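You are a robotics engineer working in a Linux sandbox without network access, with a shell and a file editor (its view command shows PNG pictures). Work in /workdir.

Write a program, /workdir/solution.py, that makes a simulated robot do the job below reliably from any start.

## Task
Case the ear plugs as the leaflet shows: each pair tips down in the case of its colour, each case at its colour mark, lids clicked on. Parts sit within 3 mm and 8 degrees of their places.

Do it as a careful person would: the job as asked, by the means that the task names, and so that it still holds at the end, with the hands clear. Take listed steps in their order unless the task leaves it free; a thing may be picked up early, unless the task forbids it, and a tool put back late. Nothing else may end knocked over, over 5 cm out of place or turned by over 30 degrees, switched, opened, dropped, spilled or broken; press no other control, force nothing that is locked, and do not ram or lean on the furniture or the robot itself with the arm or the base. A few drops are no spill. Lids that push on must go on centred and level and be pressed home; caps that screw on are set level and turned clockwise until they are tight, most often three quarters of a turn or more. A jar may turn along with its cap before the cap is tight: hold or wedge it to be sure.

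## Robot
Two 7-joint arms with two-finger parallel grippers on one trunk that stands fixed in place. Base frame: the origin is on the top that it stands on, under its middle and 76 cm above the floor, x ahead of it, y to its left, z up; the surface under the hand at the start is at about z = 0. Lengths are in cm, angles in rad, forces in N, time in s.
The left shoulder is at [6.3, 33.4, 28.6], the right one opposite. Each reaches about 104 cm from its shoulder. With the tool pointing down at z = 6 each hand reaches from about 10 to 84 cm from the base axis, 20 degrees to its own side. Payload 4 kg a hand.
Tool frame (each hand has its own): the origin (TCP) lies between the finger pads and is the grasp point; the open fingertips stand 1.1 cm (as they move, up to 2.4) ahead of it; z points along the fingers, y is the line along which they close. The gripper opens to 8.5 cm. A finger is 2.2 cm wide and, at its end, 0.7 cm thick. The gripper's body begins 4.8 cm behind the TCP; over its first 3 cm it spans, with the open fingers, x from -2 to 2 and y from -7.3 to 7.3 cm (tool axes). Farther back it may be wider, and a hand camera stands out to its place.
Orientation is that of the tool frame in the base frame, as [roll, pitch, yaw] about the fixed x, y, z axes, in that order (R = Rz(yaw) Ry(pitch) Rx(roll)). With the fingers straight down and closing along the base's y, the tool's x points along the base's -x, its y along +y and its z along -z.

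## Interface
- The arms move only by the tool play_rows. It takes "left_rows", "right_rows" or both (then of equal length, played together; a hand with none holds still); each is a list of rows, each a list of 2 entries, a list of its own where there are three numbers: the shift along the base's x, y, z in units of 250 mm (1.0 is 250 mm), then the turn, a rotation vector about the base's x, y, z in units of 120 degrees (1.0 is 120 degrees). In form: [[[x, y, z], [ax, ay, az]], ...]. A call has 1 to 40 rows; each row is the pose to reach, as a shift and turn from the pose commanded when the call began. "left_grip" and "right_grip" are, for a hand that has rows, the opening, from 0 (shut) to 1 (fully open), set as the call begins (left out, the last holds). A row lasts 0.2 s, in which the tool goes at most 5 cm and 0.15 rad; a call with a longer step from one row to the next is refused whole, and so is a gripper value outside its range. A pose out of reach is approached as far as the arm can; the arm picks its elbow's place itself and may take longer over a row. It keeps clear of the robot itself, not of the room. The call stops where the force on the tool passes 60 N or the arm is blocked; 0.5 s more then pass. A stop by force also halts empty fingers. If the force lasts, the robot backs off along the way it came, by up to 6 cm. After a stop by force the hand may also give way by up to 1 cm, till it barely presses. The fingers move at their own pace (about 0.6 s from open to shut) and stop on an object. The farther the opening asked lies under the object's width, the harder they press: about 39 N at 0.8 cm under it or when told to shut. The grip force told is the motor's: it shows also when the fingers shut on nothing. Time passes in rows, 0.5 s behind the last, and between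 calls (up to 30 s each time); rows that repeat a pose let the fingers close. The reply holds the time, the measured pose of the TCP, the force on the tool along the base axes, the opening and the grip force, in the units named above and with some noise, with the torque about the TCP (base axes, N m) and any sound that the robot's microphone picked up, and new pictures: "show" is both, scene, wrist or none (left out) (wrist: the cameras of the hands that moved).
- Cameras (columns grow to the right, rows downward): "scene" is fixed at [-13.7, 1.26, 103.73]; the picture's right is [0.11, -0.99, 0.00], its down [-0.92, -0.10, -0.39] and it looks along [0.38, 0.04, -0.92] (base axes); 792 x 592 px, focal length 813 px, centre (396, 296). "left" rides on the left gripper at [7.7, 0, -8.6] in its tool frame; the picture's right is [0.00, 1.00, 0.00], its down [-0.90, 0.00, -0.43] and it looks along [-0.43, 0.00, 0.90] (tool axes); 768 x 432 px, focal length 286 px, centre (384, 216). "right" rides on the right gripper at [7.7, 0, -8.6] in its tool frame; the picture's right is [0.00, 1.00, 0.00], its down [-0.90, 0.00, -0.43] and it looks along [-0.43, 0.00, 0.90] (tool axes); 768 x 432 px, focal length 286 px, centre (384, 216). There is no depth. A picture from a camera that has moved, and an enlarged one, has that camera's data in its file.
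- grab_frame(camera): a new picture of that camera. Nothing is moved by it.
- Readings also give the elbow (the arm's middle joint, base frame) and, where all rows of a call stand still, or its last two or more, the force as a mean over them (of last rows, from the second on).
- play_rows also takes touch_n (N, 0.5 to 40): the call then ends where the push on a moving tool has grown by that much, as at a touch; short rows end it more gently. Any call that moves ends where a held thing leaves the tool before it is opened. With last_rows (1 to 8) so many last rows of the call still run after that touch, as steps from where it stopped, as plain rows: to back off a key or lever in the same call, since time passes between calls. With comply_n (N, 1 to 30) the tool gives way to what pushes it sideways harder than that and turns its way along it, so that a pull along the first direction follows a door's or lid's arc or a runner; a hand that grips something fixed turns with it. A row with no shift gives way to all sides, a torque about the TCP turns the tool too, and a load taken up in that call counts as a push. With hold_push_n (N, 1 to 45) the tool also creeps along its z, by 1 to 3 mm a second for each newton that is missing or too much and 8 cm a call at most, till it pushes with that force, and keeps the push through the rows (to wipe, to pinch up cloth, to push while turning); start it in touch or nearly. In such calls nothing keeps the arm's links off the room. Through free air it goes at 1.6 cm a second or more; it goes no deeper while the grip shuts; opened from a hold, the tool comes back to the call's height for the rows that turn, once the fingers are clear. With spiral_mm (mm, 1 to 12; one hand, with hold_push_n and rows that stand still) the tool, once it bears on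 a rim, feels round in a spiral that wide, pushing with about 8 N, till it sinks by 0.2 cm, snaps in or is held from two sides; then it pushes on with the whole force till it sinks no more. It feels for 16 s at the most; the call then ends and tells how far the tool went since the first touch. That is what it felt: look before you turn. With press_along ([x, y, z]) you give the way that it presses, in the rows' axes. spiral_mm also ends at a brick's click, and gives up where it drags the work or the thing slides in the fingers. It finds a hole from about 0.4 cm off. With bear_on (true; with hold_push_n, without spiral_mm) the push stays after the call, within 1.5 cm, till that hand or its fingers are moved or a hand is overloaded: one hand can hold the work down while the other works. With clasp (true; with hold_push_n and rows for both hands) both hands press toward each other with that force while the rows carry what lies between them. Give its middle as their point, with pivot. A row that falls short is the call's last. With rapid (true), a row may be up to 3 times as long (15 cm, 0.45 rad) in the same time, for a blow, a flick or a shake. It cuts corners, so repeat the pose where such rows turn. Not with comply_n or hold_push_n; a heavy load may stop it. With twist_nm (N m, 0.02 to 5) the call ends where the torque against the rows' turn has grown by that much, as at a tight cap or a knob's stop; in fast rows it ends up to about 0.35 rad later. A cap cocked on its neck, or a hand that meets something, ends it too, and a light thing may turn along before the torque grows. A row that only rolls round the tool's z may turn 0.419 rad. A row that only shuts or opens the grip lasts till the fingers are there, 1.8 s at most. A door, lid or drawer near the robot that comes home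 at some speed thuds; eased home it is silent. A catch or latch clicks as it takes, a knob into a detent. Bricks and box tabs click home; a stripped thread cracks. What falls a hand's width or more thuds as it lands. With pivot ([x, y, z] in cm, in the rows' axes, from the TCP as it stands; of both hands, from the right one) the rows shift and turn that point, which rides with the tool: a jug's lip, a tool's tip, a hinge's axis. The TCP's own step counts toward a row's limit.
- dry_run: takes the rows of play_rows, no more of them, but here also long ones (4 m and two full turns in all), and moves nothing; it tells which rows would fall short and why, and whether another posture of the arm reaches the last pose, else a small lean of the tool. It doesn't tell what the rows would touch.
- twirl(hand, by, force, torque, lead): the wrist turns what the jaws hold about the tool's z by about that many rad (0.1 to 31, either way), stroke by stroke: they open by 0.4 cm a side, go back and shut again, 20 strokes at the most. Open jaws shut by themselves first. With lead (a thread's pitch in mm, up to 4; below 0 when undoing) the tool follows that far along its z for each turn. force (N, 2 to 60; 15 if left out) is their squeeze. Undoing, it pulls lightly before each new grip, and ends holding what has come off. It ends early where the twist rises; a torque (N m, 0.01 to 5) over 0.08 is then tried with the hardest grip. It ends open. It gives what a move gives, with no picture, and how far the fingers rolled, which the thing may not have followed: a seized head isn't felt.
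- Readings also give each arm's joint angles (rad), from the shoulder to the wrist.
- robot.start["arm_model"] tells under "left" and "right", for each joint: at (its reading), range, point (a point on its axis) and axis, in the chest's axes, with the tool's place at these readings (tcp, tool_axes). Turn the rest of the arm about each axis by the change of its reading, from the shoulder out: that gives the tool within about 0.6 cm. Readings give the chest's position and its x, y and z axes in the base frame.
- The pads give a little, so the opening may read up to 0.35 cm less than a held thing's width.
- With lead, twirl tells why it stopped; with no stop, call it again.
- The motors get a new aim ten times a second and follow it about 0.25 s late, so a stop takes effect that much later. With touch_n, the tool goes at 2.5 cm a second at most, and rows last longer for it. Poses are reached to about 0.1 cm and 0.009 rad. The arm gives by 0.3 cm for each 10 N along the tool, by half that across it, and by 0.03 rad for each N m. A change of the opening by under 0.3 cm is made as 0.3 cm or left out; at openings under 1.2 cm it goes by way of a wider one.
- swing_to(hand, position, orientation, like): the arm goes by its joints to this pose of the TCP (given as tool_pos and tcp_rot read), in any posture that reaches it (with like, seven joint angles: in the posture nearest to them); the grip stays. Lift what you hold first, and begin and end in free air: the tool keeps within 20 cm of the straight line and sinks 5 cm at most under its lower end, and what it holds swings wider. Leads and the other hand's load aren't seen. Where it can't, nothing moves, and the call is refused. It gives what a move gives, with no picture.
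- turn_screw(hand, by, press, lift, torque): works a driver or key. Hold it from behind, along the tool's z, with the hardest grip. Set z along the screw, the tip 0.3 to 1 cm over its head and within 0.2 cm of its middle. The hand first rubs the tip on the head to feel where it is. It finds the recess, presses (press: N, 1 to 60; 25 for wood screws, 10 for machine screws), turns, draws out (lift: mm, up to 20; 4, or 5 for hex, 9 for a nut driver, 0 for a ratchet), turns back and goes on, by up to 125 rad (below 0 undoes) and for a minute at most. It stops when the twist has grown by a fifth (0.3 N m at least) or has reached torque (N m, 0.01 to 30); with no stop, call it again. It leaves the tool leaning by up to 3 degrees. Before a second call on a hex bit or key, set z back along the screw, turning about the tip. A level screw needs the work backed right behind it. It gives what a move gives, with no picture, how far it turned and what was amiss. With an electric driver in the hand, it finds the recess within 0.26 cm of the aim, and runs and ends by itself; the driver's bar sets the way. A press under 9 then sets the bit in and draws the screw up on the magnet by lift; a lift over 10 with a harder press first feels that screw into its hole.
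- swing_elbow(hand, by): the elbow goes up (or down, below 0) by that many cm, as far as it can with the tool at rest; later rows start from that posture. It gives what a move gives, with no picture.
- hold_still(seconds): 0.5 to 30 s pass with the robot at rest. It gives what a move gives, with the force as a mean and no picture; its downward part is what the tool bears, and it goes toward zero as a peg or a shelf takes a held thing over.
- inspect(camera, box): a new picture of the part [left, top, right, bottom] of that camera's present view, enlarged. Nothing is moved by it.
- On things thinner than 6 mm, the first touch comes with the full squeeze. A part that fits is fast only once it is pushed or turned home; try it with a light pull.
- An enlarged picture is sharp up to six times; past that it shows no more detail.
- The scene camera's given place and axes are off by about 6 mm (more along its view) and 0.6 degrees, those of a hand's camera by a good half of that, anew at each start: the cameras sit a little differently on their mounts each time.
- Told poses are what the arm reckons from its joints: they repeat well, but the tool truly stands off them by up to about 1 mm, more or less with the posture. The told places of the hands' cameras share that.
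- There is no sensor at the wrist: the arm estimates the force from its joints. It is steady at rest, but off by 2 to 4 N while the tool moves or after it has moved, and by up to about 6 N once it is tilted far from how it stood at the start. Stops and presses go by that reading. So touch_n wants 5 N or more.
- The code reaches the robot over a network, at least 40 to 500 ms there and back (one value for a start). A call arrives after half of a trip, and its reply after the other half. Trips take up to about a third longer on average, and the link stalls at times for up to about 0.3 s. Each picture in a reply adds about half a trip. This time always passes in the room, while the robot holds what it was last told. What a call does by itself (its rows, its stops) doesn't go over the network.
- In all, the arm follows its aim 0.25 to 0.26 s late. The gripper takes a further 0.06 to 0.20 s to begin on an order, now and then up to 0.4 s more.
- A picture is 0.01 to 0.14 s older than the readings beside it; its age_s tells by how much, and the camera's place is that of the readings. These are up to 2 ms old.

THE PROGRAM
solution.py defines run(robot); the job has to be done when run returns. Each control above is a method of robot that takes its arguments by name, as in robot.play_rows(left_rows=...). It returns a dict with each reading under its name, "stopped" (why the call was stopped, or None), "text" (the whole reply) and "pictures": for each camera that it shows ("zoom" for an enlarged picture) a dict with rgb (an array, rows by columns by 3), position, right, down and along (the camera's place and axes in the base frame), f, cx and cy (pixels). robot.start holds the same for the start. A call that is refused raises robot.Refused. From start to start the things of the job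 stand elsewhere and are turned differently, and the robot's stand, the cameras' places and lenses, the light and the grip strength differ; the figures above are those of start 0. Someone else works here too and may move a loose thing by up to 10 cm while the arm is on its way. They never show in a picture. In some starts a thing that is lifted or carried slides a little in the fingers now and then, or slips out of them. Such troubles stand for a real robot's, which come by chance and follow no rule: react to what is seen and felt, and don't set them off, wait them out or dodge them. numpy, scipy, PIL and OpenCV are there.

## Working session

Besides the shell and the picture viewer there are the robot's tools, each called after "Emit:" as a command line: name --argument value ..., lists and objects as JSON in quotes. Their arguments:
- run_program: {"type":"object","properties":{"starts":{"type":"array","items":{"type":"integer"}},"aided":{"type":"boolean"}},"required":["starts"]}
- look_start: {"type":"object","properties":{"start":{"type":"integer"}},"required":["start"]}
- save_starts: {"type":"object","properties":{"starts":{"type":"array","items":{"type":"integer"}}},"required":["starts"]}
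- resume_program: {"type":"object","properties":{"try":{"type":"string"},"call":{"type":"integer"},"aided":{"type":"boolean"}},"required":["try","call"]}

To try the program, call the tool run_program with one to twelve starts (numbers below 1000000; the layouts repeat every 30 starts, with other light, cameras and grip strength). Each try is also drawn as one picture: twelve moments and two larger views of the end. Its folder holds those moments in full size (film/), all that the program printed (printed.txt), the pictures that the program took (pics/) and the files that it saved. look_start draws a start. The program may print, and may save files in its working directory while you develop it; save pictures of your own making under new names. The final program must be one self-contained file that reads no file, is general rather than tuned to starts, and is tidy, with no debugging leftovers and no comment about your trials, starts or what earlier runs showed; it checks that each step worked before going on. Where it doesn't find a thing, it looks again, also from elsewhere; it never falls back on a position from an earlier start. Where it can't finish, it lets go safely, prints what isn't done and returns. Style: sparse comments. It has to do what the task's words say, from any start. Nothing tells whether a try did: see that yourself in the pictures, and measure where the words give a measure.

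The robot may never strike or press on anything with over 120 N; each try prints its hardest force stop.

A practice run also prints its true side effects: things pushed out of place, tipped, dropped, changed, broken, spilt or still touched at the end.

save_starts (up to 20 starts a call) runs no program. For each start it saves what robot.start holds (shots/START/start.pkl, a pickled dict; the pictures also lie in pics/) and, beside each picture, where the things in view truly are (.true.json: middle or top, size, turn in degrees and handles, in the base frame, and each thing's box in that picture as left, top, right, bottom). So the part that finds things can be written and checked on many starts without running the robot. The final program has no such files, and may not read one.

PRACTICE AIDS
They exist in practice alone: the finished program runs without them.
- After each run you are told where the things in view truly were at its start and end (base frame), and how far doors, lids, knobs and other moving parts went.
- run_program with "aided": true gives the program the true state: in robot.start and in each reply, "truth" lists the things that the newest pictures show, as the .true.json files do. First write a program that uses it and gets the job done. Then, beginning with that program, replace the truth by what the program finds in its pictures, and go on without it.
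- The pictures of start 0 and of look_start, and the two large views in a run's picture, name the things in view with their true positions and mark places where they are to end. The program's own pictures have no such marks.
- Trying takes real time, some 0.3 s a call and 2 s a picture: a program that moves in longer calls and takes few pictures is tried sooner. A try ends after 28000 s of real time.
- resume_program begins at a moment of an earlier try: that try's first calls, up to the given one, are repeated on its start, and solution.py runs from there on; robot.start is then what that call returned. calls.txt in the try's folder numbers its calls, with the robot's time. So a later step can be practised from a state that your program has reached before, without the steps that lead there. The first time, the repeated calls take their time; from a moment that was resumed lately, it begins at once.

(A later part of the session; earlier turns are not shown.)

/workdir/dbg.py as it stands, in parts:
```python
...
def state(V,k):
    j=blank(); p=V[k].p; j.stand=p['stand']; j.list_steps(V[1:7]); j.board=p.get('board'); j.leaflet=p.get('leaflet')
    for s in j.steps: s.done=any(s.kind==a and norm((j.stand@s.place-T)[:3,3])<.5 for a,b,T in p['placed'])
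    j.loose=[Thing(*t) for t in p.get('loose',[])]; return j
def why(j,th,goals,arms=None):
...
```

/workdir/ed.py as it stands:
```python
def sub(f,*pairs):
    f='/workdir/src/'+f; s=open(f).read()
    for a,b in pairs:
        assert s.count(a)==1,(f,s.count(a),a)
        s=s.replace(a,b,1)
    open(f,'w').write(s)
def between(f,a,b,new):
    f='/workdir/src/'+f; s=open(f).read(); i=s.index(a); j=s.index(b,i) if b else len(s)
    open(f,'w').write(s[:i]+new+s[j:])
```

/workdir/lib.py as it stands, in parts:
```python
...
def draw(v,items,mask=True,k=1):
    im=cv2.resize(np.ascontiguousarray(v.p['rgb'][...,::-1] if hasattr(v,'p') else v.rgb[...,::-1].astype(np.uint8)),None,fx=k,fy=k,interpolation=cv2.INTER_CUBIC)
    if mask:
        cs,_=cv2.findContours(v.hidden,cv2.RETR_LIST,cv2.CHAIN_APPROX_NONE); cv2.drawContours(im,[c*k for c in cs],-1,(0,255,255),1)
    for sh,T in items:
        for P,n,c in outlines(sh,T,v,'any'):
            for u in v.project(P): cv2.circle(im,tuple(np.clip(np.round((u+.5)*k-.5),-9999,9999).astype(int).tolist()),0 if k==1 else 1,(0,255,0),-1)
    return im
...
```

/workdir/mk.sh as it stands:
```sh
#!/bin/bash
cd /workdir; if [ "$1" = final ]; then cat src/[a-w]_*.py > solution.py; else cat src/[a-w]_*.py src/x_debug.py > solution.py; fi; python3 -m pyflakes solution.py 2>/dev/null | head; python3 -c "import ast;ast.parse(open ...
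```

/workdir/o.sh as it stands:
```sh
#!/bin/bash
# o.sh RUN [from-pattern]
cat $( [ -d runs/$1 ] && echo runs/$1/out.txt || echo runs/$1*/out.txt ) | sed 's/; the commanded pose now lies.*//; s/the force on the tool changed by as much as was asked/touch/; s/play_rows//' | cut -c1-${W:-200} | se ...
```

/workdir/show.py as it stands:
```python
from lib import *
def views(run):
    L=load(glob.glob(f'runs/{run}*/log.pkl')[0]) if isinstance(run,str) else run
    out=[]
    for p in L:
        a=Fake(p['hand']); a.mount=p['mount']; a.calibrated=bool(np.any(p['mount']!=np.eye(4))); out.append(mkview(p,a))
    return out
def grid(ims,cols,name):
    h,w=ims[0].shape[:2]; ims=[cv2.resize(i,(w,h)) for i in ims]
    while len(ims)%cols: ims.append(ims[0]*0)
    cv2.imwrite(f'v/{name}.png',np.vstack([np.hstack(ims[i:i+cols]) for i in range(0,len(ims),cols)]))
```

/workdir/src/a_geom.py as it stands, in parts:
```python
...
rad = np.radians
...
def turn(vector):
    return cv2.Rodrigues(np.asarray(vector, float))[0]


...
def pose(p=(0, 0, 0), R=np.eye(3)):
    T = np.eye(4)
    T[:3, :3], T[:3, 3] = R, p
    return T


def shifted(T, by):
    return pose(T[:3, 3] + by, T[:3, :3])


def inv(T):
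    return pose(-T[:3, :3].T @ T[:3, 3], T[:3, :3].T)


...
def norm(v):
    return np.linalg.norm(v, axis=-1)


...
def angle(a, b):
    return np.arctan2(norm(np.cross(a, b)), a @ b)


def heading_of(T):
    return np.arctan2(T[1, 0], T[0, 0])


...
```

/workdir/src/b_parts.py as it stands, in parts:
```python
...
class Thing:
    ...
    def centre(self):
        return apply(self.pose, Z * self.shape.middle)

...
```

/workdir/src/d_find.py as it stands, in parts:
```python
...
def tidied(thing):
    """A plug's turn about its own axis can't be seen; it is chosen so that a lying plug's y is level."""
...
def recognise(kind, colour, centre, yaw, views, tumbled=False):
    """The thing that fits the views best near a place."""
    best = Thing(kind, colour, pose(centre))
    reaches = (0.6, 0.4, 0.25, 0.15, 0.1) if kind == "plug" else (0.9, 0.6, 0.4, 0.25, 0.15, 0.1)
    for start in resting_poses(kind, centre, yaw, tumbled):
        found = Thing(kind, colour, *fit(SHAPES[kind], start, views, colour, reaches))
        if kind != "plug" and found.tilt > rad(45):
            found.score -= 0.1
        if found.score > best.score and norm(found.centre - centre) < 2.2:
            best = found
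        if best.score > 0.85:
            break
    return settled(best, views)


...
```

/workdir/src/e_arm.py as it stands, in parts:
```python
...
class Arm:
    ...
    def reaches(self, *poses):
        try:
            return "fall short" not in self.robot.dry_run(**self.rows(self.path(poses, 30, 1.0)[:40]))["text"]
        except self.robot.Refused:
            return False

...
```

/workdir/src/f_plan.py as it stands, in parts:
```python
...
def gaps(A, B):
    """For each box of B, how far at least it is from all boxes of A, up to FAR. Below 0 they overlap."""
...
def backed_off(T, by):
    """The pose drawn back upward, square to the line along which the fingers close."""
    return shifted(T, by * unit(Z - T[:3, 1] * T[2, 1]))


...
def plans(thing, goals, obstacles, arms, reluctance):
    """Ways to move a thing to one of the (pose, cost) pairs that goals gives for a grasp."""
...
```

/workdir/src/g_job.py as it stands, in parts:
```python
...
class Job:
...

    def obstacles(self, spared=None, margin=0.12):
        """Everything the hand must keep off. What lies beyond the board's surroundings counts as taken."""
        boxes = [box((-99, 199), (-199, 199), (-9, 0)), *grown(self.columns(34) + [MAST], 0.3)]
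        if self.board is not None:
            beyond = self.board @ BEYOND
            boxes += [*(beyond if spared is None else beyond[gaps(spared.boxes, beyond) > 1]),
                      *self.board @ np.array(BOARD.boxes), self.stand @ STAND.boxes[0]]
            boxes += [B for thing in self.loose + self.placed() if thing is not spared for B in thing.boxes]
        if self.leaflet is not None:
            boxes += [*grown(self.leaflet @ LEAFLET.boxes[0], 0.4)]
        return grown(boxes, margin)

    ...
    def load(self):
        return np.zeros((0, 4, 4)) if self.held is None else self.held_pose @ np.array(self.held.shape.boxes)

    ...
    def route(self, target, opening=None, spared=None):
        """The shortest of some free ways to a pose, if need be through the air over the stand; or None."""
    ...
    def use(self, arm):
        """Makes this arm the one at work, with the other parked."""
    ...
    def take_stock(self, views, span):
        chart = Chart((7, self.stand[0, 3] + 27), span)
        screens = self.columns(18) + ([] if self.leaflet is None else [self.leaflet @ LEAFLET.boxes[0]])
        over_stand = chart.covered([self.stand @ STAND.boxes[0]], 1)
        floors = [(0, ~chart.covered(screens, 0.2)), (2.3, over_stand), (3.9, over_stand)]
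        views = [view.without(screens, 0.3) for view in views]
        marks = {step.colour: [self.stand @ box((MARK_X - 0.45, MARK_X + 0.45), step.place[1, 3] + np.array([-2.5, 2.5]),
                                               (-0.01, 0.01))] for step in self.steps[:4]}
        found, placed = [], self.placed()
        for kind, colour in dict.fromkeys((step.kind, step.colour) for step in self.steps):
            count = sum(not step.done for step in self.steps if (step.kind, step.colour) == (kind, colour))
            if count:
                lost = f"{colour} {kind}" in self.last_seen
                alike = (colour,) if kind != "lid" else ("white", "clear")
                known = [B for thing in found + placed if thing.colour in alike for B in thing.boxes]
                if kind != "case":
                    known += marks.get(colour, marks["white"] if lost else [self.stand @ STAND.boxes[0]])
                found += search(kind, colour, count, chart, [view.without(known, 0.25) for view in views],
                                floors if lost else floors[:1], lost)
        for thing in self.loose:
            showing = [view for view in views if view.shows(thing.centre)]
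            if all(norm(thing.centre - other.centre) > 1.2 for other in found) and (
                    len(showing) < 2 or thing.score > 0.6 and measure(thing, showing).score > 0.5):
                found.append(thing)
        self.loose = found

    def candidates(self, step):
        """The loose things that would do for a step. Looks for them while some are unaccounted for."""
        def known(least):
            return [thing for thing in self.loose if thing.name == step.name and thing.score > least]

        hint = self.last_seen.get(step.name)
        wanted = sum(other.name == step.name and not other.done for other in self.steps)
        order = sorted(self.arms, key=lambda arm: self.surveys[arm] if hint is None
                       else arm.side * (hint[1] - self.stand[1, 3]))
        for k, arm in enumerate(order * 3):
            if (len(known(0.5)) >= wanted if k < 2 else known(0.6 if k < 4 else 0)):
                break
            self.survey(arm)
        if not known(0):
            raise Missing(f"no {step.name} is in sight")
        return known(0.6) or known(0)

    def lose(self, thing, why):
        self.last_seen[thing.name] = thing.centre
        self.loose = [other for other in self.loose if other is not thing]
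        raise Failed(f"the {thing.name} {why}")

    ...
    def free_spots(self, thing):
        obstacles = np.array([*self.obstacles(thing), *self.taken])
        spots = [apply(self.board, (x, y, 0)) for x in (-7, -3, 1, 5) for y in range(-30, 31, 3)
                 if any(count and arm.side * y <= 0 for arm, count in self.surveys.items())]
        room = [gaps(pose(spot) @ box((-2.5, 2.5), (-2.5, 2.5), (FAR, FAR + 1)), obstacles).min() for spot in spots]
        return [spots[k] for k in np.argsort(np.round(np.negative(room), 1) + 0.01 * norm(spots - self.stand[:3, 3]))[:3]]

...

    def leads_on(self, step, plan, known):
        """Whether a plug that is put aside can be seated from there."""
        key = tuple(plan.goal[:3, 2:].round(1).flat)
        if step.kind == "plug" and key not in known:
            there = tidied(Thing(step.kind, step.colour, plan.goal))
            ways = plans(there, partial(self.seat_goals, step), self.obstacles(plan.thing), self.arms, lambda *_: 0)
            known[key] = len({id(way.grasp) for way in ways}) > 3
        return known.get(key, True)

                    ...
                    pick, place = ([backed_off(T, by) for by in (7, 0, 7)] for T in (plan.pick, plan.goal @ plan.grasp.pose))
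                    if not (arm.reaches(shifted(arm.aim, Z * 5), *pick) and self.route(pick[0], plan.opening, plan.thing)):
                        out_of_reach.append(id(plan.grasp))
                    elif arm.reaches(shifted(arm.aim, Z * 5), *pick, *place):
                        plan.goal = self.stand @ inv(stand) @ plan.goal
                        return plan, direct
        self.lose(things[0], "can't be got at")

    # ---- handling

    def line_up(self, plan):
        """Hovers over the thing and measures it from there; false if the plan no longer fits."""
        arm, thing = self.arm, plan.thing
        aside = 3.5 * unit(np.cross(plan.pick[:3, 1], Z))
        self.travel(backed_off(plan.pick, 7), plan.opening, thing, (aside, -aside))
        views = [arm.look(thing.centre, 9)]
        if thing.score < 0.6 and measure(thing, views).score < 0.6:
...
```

```bash
cd /workdir && grep stock runs/028_start10/out.txt | head -3 | cut -c1-200; cat > t9.py <<'E'
from dbg import *
L=load('runs/028_start10/log.pkl'); V=views(L)
k=[i for i,p in enumerate(L) if p['call']>90][0]
j=state(V,k); j.surveys[j.arms[0]]=1
for t in j.loose: print(t.name,t.centre.round(1),round(np.degrees(t.tilt)),round(t.score,2))
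L=load('runs/028_start11/log.pkl'); V=views(L)
k=[i for i,p in enumerate(L) if p['call']>540][0]
j=state(V,k); j.surveys[j.arms[0]]=1
for t in j.loose: print(t.name,t.centre.round(1),round(np.degrees(t.tilt)),round(t.score,2))
E
python3 t9.py; W=150 ./o.sh 028_start11 'white lid' | head -8;  W=150 ./o.sh 028_start10 'red case' | head -8
```

```text
[51 54s] stock rc0.77 tc0.78 pc0.74 wc0.72 wp0.48 cl0.87 cl0.84 cl0.79 cl0.51 leaflet [17.2 13.7]
[87 85s] stock rc0.78 tc0.77 pc0.76 wc0.74 wp0.47 cl0.83 cl0.81 cl0.75 cl0.54 leaflet [17.2 13.7]
[114 111s] stock rc0.78 tc0.78 pc0.74 wc0.70 cl0.88 cl0.82 cl0.71 leaflet [17.2 13.7]
teal case [34.3 17.2  2.1] 0 0.77
purple case [34.6 25.4  2.1] 0 0.76
white case [20.8 22.7  2.1] 0 0.74
white plug [31.5 40.1  0.2] 20 0.47
clear lid [41.7 -0.7  2.1] 0 0.83
clear lid [40.3  8.1  2.1] 0 0.81
clear lid [40.3 -9.5  2.2] 0 0.75
clear lid [ 23.1 -15.4   4.8] 0 0.54
clear lid [40.4 16.5  2. ] 0 0.46
clear lid [23.8 53.   2.3] 20 0.47
[551 625s] == white lid
[551 625s]   FAIL the clear lid can't be got at w 0.0
[581 672s] cal right [29.26  5.02  3.1 ] 0.85 [ 0.03 -0.37 -0.67] [-0.001  0.006  0.007]
[606 689s] stock cl0.78 leaflet [17.1 13.7]
[609 689s]   plan right direct cost 1.1 open 4.7 at [40.2 18.3  2.2] head -266>-270 lean 0>0
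[616 701s]   seen clear lid [40.3  18.15  2.15] tilt 0 sc 0.98 | err [-0.   -0.05  0.05] ttilt 0 dyaw 0.0
[625 712s]   held clear lid [22.78 -4.24  8.9 ] tilt 0 sc 0.89 | err [-0.02 -0.04  0.1 ] ttilt 0 dyaw -0.0 moved [0.06 0.   0.04] w 3.2
[626 712s]   stand [0.01 0.02] 0.88
[51 54s] == red case
[54 54s]   plan right direct cost 0.8 open 4.7 at [26.6 27.4  2. ] head -95>-90 lean 0>0
[60 64s]   seen red case [26.65 27.37  2.1 ] tilt 0 sc 0.46 | err [-2.25  6.87  0.  ] ttilt 0 dyaw 7.9
[60 64s]   FAIL the red case isn't where it was w 4.72
[87 85s] stock rc0.78 tc0.77 pc0.76 wc0.74 wp0.47 cl0.83 cl0.81 cl0.75 cl0.54 leaflet [17.2 13.7]
[87 85s]   FAIL the red case can't be got at w 8.52
[114 111s] stock rc0.78 tc0.78 pc0.74 wc0.70 cl0.88 cl0.82 cl0.71 leaflet [17.2 13.7]
[114 111s]   FAIL the red case can't be got at w 8.52
```

```bash
cd /workdir && cat > t9.py <<'E'
from dbg import *
L=load('runs/028_start10/log.pkl'); V=views(L)
k=[i for i,p in enumerate(L) if p['call']>90][0]
j=state(V,k); j.surveys[j.arms[0]]=1
th=Thing('case','red',pose((28.9,20.4,.9),turn(Z*rad(77)))); j.loose.append(th)
why(j,th,partial(j.seat_goals,j.steps[0])); why(j,th,partial(j.spare_goals,th,j.free_spots(th)))
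ob=j.obstacles(th); print(len(ob),[(k,ob[k][:3,3].round(1)) for k in range(len(ob)) if norm(ob[k][:2,3]-th.centre[:2])<10])
L=load('runs/028_start11/log.pkl'); V=views(L)
k=[i for i,p in enumerate(L) if p['call']>555][0]; k2=[i for i,p in enumerate(L) if p['call']>500][0]
print([(t[0],t[2][:3,3].round(1),round(np.degrees(angle(t[2][:3,2],Z))),round(t[3],2)) for t in L[k2]['loose']])
E
python3 t9.py
```

```text
red case [28.9 20.4  2. ] 0 {'ok': 108, 'nogoal': 108}
red case [28.9 20.4  2. ] 0 {'ok': 204, 'pick7/15': 12}
31 [(18, array([34.3, 17.2,  1.9])), (19, array([34.3, 17.2,  3. ])), (20, array([34.6, 25.4,  1.9])), (21, array([34.6, 25.4,  3. ])), (22, array([20.8, 22.7,  1.8])), (23, array([20.8, 22.7,  3. ]))]
[('lid', array([37.6, 11.3,  0.9]), 0, np.float64(0.95)), ('lid', array([40.4, 16.5,  0.9]), 0, np.float64(0.46)), ('lid', array([40.2, 18.3,  1. ]), 0, np.float64(0.83)), ('lid', array([23.7, 52.6,  1.2]), 20, np.float64(0.47))]
```

```bash
cd /workdir && cat > t9.py <<'E'
from dbg import *
L=load('runs/028_start10/log.pkl'); V=views(L)
ks=[i for i,p in enumerate(L) if 60<p['call']<=87]
j=state(V,ks[0]); j.surveys[j.arms[0]]=1; j.last_seen['red case']=np.array([26,27,2])
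j.take_stock([V[k] for k in ks],np.sort(j.stand[1,3]-np.array([14,-52])))
for t in j.loose: print(t.name,t.centre.round(1),round(np.degrees(t.tilt)),round(np.degrees(heading_of(t.pose))),round(t.score,2))
th=j.loose[0]
why(j,th,partial(j.seat_goals,j.steps[0]))
grid([draw(V[k],[(t.shape,t.pose) for t in j.loose],False) for k in ks[3:7]],2,'s8')
E
python3 t9.py
```

```text
red case [29.  20.4  1.7] 176 77 0.78
teal case [34.3 17.2  2.1] 0 64 0.77
purple case [34.6 25.4  2.1] 0 1 0.76
white case [20.8 22.7  2.1] 0 68 0.74
white plug [31.5 40.1  0.2] 20 0 0.47
clear lid [41.7 -0.7  2.1] 0 24 0.83
clear lid [40.3  8.1  2.1] 0 94 0.81
clear lid [40.3 -9.5  2.2] 0 93 0.75
clear lid [ 23.1 -15.4   4.8] 0 90 0.54
red case [29.  20.4  1.7] 176 {'nogoal': 52}
```

```bash
cd /workdir && cat > e1.py <<'E'
from ed import *
sub('d_find.py',('found.score -= 0.1','found.score -= 0.2'))
sub('g_job.py',
('''        self.loose = found

''','''        self.loose = []
        for thing in sorted(found, key=lambda thing: -thing.score):
            doubled = thing.score < 0.6 and any(gaps(thing.boxes, other.boxes).min() < -0.2 for other in self.loose)
            if not doubled and sum(other.name == thing.name for other in self.loose) < self.wanted(thing.name):
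                self.loose.append(thing)

    def wanted(self, name):
        return sum(step.name == name and not step.done for step in self.steps)

'''),
('''            count = sum(not step.done for step in self.steps if (step.kind, step.colour) == (kind, colour))
''','''            count = self.wanted(f"{colour} {kind}")
'''),
('''        wanted = sum(other.name == step.name and not other.done for other in self.steps)
''',''),
('>= wanted if k < 2','>= self.wanted(step.name) if k < 2'),
('''    def obstacles(self, spared=None, margin=0.12):''','''    def obstacles(self, spared=None, margin=0.12, gone=()):'''),
('''if thing is not spared for B in thing.boxes]''','''if thing not in (spared, *gone) for B in thing.boxes]'''))
between('g_job.py','    def leads_on','    # ---- handling','''    def leads_on(self, plan, known):
        """Whether a plug that is put aside can be seated from there."""
        thing, key = plan.thing, tuple(plan.goal[:3, 2:].round(1).flat)
        if thing.kind == "plug" and key not in known:
            step = next(step for step in self.steps if step.name == thing.name and not step.done)
            ways = plans(tidied(Thing(thing.kind, thing.colour, plan.goal)), partial(self.seat_goals, step),
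                         self.obstacles(thing), self.arms, lambda *_: 0)
            known[key] = len({id(way.grasp) for way in ways}) > 3
        return known.get(key, True)

    def options(self, thing, step=None, gone=()):
        """Plans that take a thing to a step's place or, with no step, to a spare spot."""
        goals = partial(self.seat_goals, step) if step else partial(self.spare_goals, thing, self.free_spots(thing))
        return plans(thing, goals, self.obstacles(thing, gone=gone), self.arms, self.reluctance)

    def in_the_way(self, thing):
        """The parts next to a thing, the nearest first, if it could be taken with them gone."""
        near = [other for other in self.loose if other is not thing and norm(other.centre - thing.centre) < 8]
        near.sort(key=lambda other: norm(other.centre - thing.centre))
        return near if near and self.options(thing, gone=near) else []

    def choose(self, step, aside_first):
        """The best plan that an arm can carry out, and whether it ends in the step's place."""
        things = self.candidates(step)

        def tasks():
            yield from ((things, direct) for direct in (not aside_first, aside_first))
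            yield from (([other], False) for thing in things for other in self.in_the_way(thing))

        for movers, direct in tasks():
            stand, known = self.stand, {}
            options = [plan for thing in movers for plan in self.options(thing, step if direct else None)]
            options.sort(key=lambda plan: plan.cost - 2 * plan.thing.score)
            for arm in dict.fromkeys(plan.arm for plan in options):
                own = (plan for plan in options if plan.arm is arm and (direct or self.leads_on(plan, known)))
                out_of_reach = []
                for plan in itertools.islice((plan for plan in own if id(plan.grasp) not in out_of_reach), 20):
                    self.use(arm)
                    rise = shifted(arm.aim, Z * 5)
                    pick, place = ([backed_off(T, by) for by in (7, 0, 7)] for T in (plan.pick, plan.goal @ plan.grasp.pose))
                    if not (arm.reaches(rise, *pick) and self.route(pick[0], plan.opening, plan.thing)):
                        out_of_reach.append(id(plan.grasp))
                    elif arm.reaches(rise, *pick, *place):
                        plan.goal = self.stand @ inv(stand) @ plan.goal
                        return plan, direct
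        self.lose(things[0], "can't be got at")

''')
E
python3 e1.py; ./mk.sh; python3 t9.py | head -3
```

```text
1572 solution.py
clear lid [41.7 -0.7  2.1] 0 24 0.83
clear lid [40.3  8.1  2.1] 0 94 0.81
teal case [34.3 17.2  2.1] 0 64 0.77
```

Emit:
run_program --starts '[10,13,16,19,20,21]' --aided true

```text
start 10: the program ran to its end; ended at 667 s after 585 calls; force stops 0; side effects: none; picture: runs/029_start10/film.png
truly, at the start (base frame, cm): sample case middle [26.6, 27.5, 2.1], turned 85.0 degrees; sample ear plug middle [23.2, -34.3, 2.4], turned -95.0 degrees; sample ear plug middle [30.3, -23.3, 2.4], turned -91.0 degrees; sample case middle [34.3, 17.4, 2.1], turned 64.0 degrees; sample ear plug middle [26.3, -21.2, 2.4], turned -21.0 degrees; sample ear plug middle [28.9, -39.8, 2.4], turned 59.0 degrees; sample case middle [34.6, 25.6, 2.1], turned -180.0 degrees; sample ear plug middle [21.2, -39.5, 2.4], turned -148.0 degrees; sample ear plug middle [36.6, -29.5, 2.4], turned 51.0 degrees; sample case middle [20.7, 22.9, 2.1], turned -112.0 degrees; sample ear plug middle [19.6, -25.4, 1.5], turned 148.0 degrees; sample ear plug middle [32.7, -32.4, 2.6], turned -90.0 degrees; sample case lid middle [40.3, 8.2, 2.1], turned -86.0 degrees; sample case lid middle [41.7, -0.6, 2.1], turned -156.0 degrees; sample case lid middle [40.3, -9.4, 2.1], turned -87.0 degrees; sample case lid middle [38.5, -18.1, 2.1], turned 143.0 degrees
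truly, at the end (base frame, cm): sample case middle [30.5, 4.3, 3.5], turned 90.0 degrees; sample ear plug middle [30.5, 5.4, 4.4], turned -8.0 degrees; sample ear plug middle [30.5, 3.1, 4.4], turned 2.0 degrees; sample case middle [30.5, -1.9, 3.5], turned 90.0 degrees; sample ear plug middle [30.5, -3.1, 4.4], turned -17.0 degrees; sample ear plug middle [30.5, -0.8, 4.4], turned 12.0 degrees; sample case middle [30.5, -8.1, 3.5], turned 90.0 degrees; sample ear plug middle [30.5, -9.2, 4.4], turned -162.0 degrees; sample ear plug middle [30.5, -6.9, 4.4], turned 51.0 degrees; sample case middle [30.5, -14.4, 3.5], turned -90.0 degrees; sample ear plug middle [30.6, -13.2, 4.4], turned 153.0 degrees; sample ear plug middle [30.6, -15.5, 4.4], turned -138.0 degrees; sample case lid middle [30.5, 4.3, 5.3], turned -90.0 degrees; sample case lid middle [30.5, -1.9, 5.3], turned -90.0 degrees; sample case lid middle [30.5, -8.1, 5.4], turned -90.0 degrees; sample case lid middle [30.6, -14.3, 5.4], turned 90.0 degrees
white plug: the left arm didn't get there: stopped in row 4 (left hand): the held thing left the tool; the commanded pose is now the measured one
All done.

start 13: the program ran to its end; ended at 675 s after 549 calls; force stops 0; side effects: none; picture: runs/029_start13/film.png
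truly, at the start (base frame, cm): sample case middle [16.4, 25.9, 2.1], turned 101.0 degrees; sample ear plug middle [16.9, -31.7, 2.4], turned 74.0 degrees; sample ear plug middle [30.4, -21.9, 2.4], turned -133.0 degrees; sample case middle [32.5, 16.7, 2.1], turned 59.0 degrees; sample ear plug middle [23.9, -21.5, 2.4], turned 58.0 degrees; sample ear plug middle [32.0, -38.1, 2.4], turned 131.0 degrees; sample case middle [28.4, 27.6, 2.1], turned -125.0 degrees; sample ear plug middle [18.3, -36.5, 2.4], turned 176.0 degrees; sample ear plug middle [29.7, -28.0, 2.4], turned -42.0 degrees; sample case middle [18.2, 12.1, 2.1], turned -11.0 degrees; sample ear plug middle [17.0, -26.3, 2.4], turned -107.0 degrees; sample ear plug middle [32.7, -29.9, 2.4], turned -32.0 degrees; sample case lid middle [35.3, 8.2, 2.1], turned -86.0 degrees; sample case lid middle [35.3, -0.6, 2.1], turned -96.0 degrees; sample case lid middle [35.3, -9.4, 2.1], turned -87.0 degrees; sample case lid middle [35.3, -18.2, 2.1], turned -92.0 degrees
truly, at the end (base frame, cm): sample case middle [25.5, 4.3, 3.5], turned 90.0 degrees; sample case middle [25.5, -1.9, 3.5], turned 90.0 degrees; sample case middle [25.5, -8.1, 3.5], turned -90.0 degrees; sample ear plug middle [25.5, -6.9, 4.4], turned 101.0 degrees; sample ear plug middle [25.5, -9.2, 4.4], turned -72.0 degrees; sample case middle [25.6, -14.4, 3.5], turned -90.0 degrees; sample ear plug middle [25.6, -13.2, 4.4], turned -106.0 degrees; sample ear plug middle [25.6, -15.5, 4.4], turned -29.0 degrees; sample case lid middle [25.5, 4.3, 5.3], turned -90.0 degrees; sample case lid middle [25.5, -1.9, 5.3], turned -90.0 degrees; sample case lid middle [25.5, -8.1, 5.4], turned -90.0 degrees; sample case lid middle [25.5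, -14.4, 5.4], turned -90.0 degrees; camera head middle [25.3, -64.6, 38.6], turned to -0.0 degrees (shut -45.0, open 45.0); camera swivel arm middle [25.6, -63.5, 38.3], turned to -0.0 degrees (shut -90.0, open 90.0); mobile phone middle [20.3, -70.5, 32.4], turned -112.0 degrees; pocket camera middle [25.0, -65.1, 33.4], turned -112.0 degrees
truly, parts that move: camera head turns from -45 (shut) to 45 (open) degrees: -0 at the start, -0 to -0 on the way, -0 at the end; right mouse button slides from 0 (shut) to 1 (open) mm: -0 at the start, -0 to -0 on the way, -0 at the end; camera swivel arm turns from -90 (shut) to 90 (open) degrees: -0 at the start, -0 to -0 on the way, -0 at the end
All done.

start 16: the program ran to its end; ended at 588 s after 586 calls; force stops 0; side effects: none; picture: runs/029_start16/film.png
truly, at the start (base frame, cm): sample case middle [21.4, 37.3, 2.1], turned 52.0 degrees; sample ear plug middle [23.9, -25.3, 2.4], turned -36.0 degrees; sample ear plug middle [33.6, -11.0, 2.4], turned 101.0 degrees; sample case middle [34.7, 24.5, 2.1], turned -98.0 degrees; sample ear plug middle [20.0, -10.3, 1.5], turned -51.0 degrees; sample ear plug middle [36.2, -28.8, 2.4], turned -104.0 degrees; sample case middle [35.0, 36.9, 2.1], turned 10.0 degrees; sample ear plug middle [30.1, -31.0, 1.5], turned 45.0 degrees; sample ear plug middle [32.7, -18.2, 2.6], turned -90.0 degrees; sample case middle [21.7, 25.6, 2.1], turned -169.0 degrees; sample ear plug middle [21.4, -18.2, 2.4], turned 179.0 degrees; sample ear plug middle [36.4, -20.4, 2.4], turned 118.0 degrees; sample case lid middle [40.9, 20.1, 2.1], turned 79.0 degrees; sample case lid middle [39.2, 14.0, 2.1], turned -179.0 degrees; sample case lid middle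 [40.0, -2.0, 2.1], turned -170.0 degrees; sample case lid middle [40.3, -8.2, 2.1], turned -92.0 degrees
truly, at the end (base frame, cm): sample case middle [30.5, 14.3, 3.5], turned 90.0 degrees; sample ear plug middle [30.5, 13.2, 4.4], turned 50.0 degrees; sample ear plug middle [30.5, 15.4, 4.4], turned 101.0 degrees; sample case middle [30.5, 8.1, 3.5], turned -90.0 degrees; sample ear plug middle [30.5, 9.2, 4.4], turned -51.0 degrees; sample ear plug middle [30.5, 6.9, 4.4], turned -166.0 degrees; sample case middle [30.5, 1.9, 3.5], turned 90.0 degrees; sample ear plug middle [29.8, -22.1, 1.5], turned -175.0 degrees; sample ear plug middle [30.5, 3.0, 4.4], turned -101.0 degrees; sample case middle [30.5, -4.3, 3.5], turned -90.0 degrees; sample ear plug middle [21.4, -18.2, 2.4], turned 179.0 degrees; sample ear plug middle [36.4, -20.4, 2.4], turned 118.0 degrees; sample case lid middle [40.9, 20.1, 2.1], turned 79.0 degrees; sample case lid middle [39.2, 14.0, 2.1], turned -179.0 degrees; sample case lid middle [40.0, -2.0, 2.1], turned -170.0 degrees; sample case lid middle [40.3, -8.2, 2.1], turned -92.0 degrees
purple plug: the left arm didn't get there: stopped in row 6 (left hand): the held thing left the tool; the commanded pose is now the measured one
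purple plug: the purple plug can't be got at
purple plug: the purple plug can't be got at
purple plug: the purple plug can't be got at
purple plug: the purple plug can't be got at
purple plug: the purple plug can't be got at
purple plug: the purple plug can't be got at
purple plug: the purple plug can't be got at
purple plug: the purple plug can't be got at
purple plug: the purple plug can't be got at
CRASH

start 19: the program ran to its end; ended at 686 s after 567 calls; force stops 0; side effects: none; picture: runs/029_start19/film.png
truly, at the start (base frame, cm): sample case middle [23.6, 30.4, 2.0], turned -147.0 degrees; sample ear plug middle [17.7, -34.7, 2.4], turned -138.0 degrees; sample ear plug middle [31.7, -24.5, 2.4], turned 90.0 degrees; sample case middle [29.7, 14.5, 2.1], turned -98.0 degrees; sample ear plug middle [14.7, -20.6, 1.5], turned 112.0 degrees; sample ear plug middle [25.7, -37.4, 2.4], turned 46.0 degrees; sample case middle [32.0, 21.7, 2.1], turned -14.0 degrees; sample ear plug middle [20.0, -40.6, 1.5], turned 146.0 degrees; sample ear plug middle [30.5, -29.9, 2.4], turned -153.0 degrees; sample case middle [23.2, 16.7, 2.1], turned -23.0 degrees; sample ear plug middle [23.6, -27.9, 2.4], turned -164.0 degrees; sample ear plug middle [27.7, -32.4, 2.6], turned -90.0 degrees; sample case lid middle [36.7, 10.1, 2.1], turned 51.0 degrees; sample case lid middle [34.1, -1.0, 2.1], turned -123.0 degrees; sample case lid middle [36.8, -9.3, 2.1], turned 84.0 degrees; sample case lid middle [36.1, -16.5, 2.1], turned 142.0 degrees
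truly, at the end (base frame, cm): sample case middle [25.5, 4.2, 3.5], turned 90.0 degrees; sample ear plug middle [25.6, 3.1, 4.4], turned 133.0 degrees; sample ear plug middle [25.5, 5.4, 4.4], turned 100.0 degrees; sample case middle [25.5, -2.0, 3.5], turned -90.0 degrees; sample ear plug middle [25.6, -0.8, 4.4], turned 105.0 degrees; sample ear plug middle [25.5, -3.1, 4.4], turned 168.0 degrees; sample case middle [25.5, -8.1, 3.5], turned -90.0 degrees; sample ear plug middle [25.5, -9.2, 4.4], turned 139.0 degrees; sample ear plug middle [25.5, -6.9, 4.4], turned 119.0 degrees; sample case middle [25.6, -14.4, 3.5], turned -90.0 degrees; sample ear plug middle [25.6, -13.2, 4.4], turned 107.0 degrees; sample ear plug middle [25.6, -15.5, 4.4], turned -102.0 degrees; sample case lid middle [25.6, -14.4, 5.3], turned 90.0 degrees; sample case lid middle [25.5, 4.2, 5.3], turned -90.0 degrees; sample case lid middle [25.5, -2.0, 5.3], turned 90.0 degrees; sample case lid middle [25.5, -8.1, 5.3], turned 90.0 degrees
All done.

start 20: the program ran to its end; ended at 646 s after 595 calls; force stops 0; side effects: none; picture: runs/029_start20/film.png
truly, at the start (base frame, cm): sample case middle [20.2, 28.5, 2.1], turned 9.0 degrees; sample ear plug middle [16.5, -33.3, 2.4], turned -9.0 degrees; sample ear plug middle [27.7, -24.0, 2.6], turned -90.0 degrees; sample case middle [28.0, 12.5, 2.1], turned -146.0 degrees; sample ear plug middle [17.4, -20.9, 2.4], turned 160.0 degrees; sample ear plug middle [26.6, -40.7, 1.5], turned -134.0 degrees; sample case middle [32.4, 25.2, 2.1], turned 150.0 degrees; sample ear plug middle [18.9, -39.7, 2.4], turned 46.0 degrees; sample ear plug middle [27.7, -28.2, 2.6], turned -90.0 degrees; sample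 case middle [14.6, 17.1, 1.7], turned -90.0 degrees; sample ear plug middle [21.3, -28.2, 2.6], turned -90.0 degrees; sample ear plug middle [30.7, -32.0, 2.4], turned 9.0 degrees; sample case lid middle [35.3, 8.2, 2.1], turned -86.0 degrees; sample case lid middle [35.3, -0.6, 2.1], turned -96.0 degrees; sample case lid middle [37.1, -10.8, 2.1], turned 8.0 degrees; sample case lid middle [35.3, -18.2, 2.1], turned -92.0 degrees
truly, at the end (base frame, cm): sample case middle [25.5, 4.3, 3.5], turned 90.0 degrees; sample ear plug middle [25.5, 5.4, 4.4], turned 48.0 degrees; sample ear plug middle [25.4, 3.1, 4.4], turned -88.0 degrees; sample case middle [25.5, -2.0, 3.5], turned -90.0 degrees; sample ear plug middle [25.5, -0.8, 4.4], turned 162.0 degrees; sample ear plug middle [25.5, -3.1, 4.4], turned -140.0 degrees; sample case middle [25.5, -8.2, 3.5], turned 90.0 degrees; sample ear plug middle [25.5, -7.0, 4.4], turned 49.0 degrees; sample ear plug middle [25.5, -9.3, 4.4], turned -102.0 degrees; sample case middle [25.6, -14.4, 3.5], turned 90.0 degrees; sample ear plug middle [25.6, -15.5, 4.4], turned -70.0 degrees; sample ear plug middle [25.5, -13.2, 4.4], turned 99.0 degrees; sample case lid middle [25.5, -2.0, 5.3], turned -90.0 degrees; sample case lid middle [25.5, 4.3, 5.3], turned -90.0 degrees; sample case lid middle [25.6, -14.4, 5.3], turned 90.0 degrees; sample case lid middle [25.5, -8.2, 5.3], turned -90.0 degrees
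white plug: the left arm didn't get there: stopped in row 8 (left hand): the held thing left the tool; the commanded pose is now the measured one
All done.

start 21: the program ran to its end; ended at 887 s after 580 calls; force stops 0; side effects: none; picture: runs/029_start21/film.png
truly, at the start (base frame, cm): sample case middle [14.9, 22.7, 1.9], turned 173.0 degrees; sample ear plug middle [16.3, -33.8, 2.4], turned -176.0 degrees; sample ear plug middle [27.7, -24.0, 2.6], turned -90.0 degrees; sample case middle [26.9, 15.9, 2.1], turned 24.0 degrees; sample ear plug middle [17.0, -23.3, 2.4], turned 156.0 degrees; sample ear plug middle [32.7, -35.5, 2.4], turned 82.0 degrees; sample case middle [26.3, 23.9, 2.1], turned -28.0 degrees; sample ear plug middle [25.0, -38.9, 2.4], turned 0.0 degrees; sample ear plug middle [31.2, -30.7, 2.4], turned -5.0 degrees; sample case middle [14.1, 11.2, 1.8], turned -22.0 degrees; sample ear plug middle [14.8, -26.3, 1.5], turned -14.0 degrees; sample ear plug middle [27.7, -32.4, 2.6], turned -90.0 degrees; sample case lid middle [34.3, 6.5, 2.1], turned 45.0 degrees; sample case lid middle [35.3, -0.6, 2.1], turned -96.0 degrees; sample case lid middle [35.9, -8.7, 2.1], turned -28.0 degrees; sample case lid middle [37.1, -19.3, 2.1], turned 129.0 degrees
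truly, at the end (base frame, cm): sample case middle [25.5, 4.3, 3.5], turned -90.0 degrees; sample ear plug middle [25.5, 5.5, 4.4], turned -116.0 degrees; sample ear plug middle [25.5, 3.1, 4.4], turned -97.0 degrees; sample case middle [25.5, -1.9, 3.5], turned 90.0 degrees; sample ear plug middle [25.5, -0.8, 4.4], turned 164.0 degrees; sample ear plug middle [25.5, -3.0, 4.4], turned 74.0 degrees; sample case middle [25.5, -8.1, 3.5], turned -90.0 degrees; sample ear plug middle [25.5, -9.2, 4.4], turned 31.0 degrees; sample ear plug middle [25.4, -6.9, 4.4], turned 77.0 degrees; sample case middle [25.4, -14.3, 3.5], turned 90.0 degrees; sample ear plug middle [25.5, -13.1, 4.4], turned -80.0 degrees; sample ear plug middle [25.5, -15.4, 4.4], turned -96.0 degrees; sample case lid middle [25.5, 4.3, 5.3], turned 90.0 degrees; sample case lid middle [25.5, -1.9, 5.3], turned -90.0 degrees; sample case lid middle [25.5, -14.3, 5.4], turned -90.0 degrees; sample case lid middle [25.5, -8.1, 5.3], turned 90.0 degrees
All done.
```

```bash
cd /workdir && ls && wc -l src/*.py && python3 sm.py 029 | cut -c1-220 | head -80
```

```text
cal1.py
dbg.py
dev.py
e1.py
ed.py
exlib.py
lib.py
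mk.sh
mont.py
mounts.pkl
o.sh
pics
runs
shots
show.py
sm.py
solution.py
src
st.pkl
start0
t1.py
t10.py
t11.py
t12.py
t13.py
t14.py
t15.py
t16.py
t2.py
t3.py
t4.py
t5.py
t6.py
t7.py
t8.py
t9.py
th7.pkl
tr.py
v
   83 src/a_geom.py
  131 src/b_parts.py
  183 src/c_vision.py
  247 src/d_find.py
  145 src/e_arm.py
  143 src/f_plan.py
  559 src/g_job.py
   55 src/x_collect.py
   81 src/x_debug.py
   26 src/x_survey.py
 1653 total
## 029_start10 [585 667s] cpu 78
 247 red plug: held red plug [22.94 3.06 7.64] tilt 0 sc 0.46 | err [ 0.04 0.06 -0.46] ttilt 1 dyaw 0.0 moved [ 0. 0. -0.48] w 0.52
 393 white plug: .  [[0.6, 1.3, 0.3]] ['stopped in row 4 (left hand): the held thing left the tool
 393 white plug: FAIL the left arm didn't get there: stopped in row 4 (left hand): the held thing left the tool
## 029_start13 [549 675s] cpu 56
## 029_start16 [586 587s] cpu 130
 70 red case: stand [-0.01 -0.26] 0.8
 119 purple case: held purple case [22.64 1.94 6.62] tilt 0 sc 0.74 | err [-0.06 -0.06 -0.08] ttilt 4 dyaw 0.0 moved [-0.05 0. -0.45] w 3.2
 271 teal plug: held teal plug [22.82 9.3 8.25] tilt 0 sc 0.29 | err [0.02 0.1 0.05] ttilt 1 dyaw 0.0 moved [-0.02 -0. 0.1 ] w 0.52
 296 teal plug: held teal plug [22.76 7.08 8.06] tilt 0 sc 0.29 | err [ 0.06 0.08 -0.04] ttilt 0 dyaw 0.0 moved [-0. -0. -0.1] w 0.48
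 320 purple plug: .  [[-1.6, -0.7, 0.9]] ['stopped in row 6 (left hand): the held thing left the tool
 320 purple plug: FAIL the left arm didn't get there: stopped in row 6 (left hand): the held thing left the tool
 373 purple plug: FAIL the purple plug can't be got at w 1.48
 400 purple plug: FAIL the purple plug can't be got at w 8.48
 427 purple plug: FAIL the purple plug can't be got at w 8.48
 454 purple plug: FAIL the purple plug can't be got at w 8.48
 478 purple plug: FAIL the purple plug can't be got at w 8.48
 505 purple plug: FAIL the purple plug can't be got at w 8.48
 532 purple plug: FAIL the purple plug can't be got at w 8.48
 559 purple plug: FAIL the purple plug can't be got at w 8.48
 586 purple plug: FAIL the purple plug can't be got at w 8.48
 586 purple plug: ABORT
## 029_start19 [567 686s] cpu 47
 76 red case: plan left direct cost 5.2 open 4.7 at [23.7 30.3 1.9] head -148>-270 lean 36>20
## 029_start20 [595 646s] cpu 59
 394 white plug: .  [[1.0, -1.2, 0.8]] ['stopped in row 8 (left hand): the held thing left the tool
 394 white plug: FAIL the left arm didn't get there: stopped in row 8 (left hand): the held thing left the tool
 469 red lid: cal left [24.32 -5. 3.1 ] 0.78 [-0.1 0.23 0.43] [ 0.015 -0.002 0.001]
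## 029_start21 [580 886s] cpu 63
 373 white plug: replan
```

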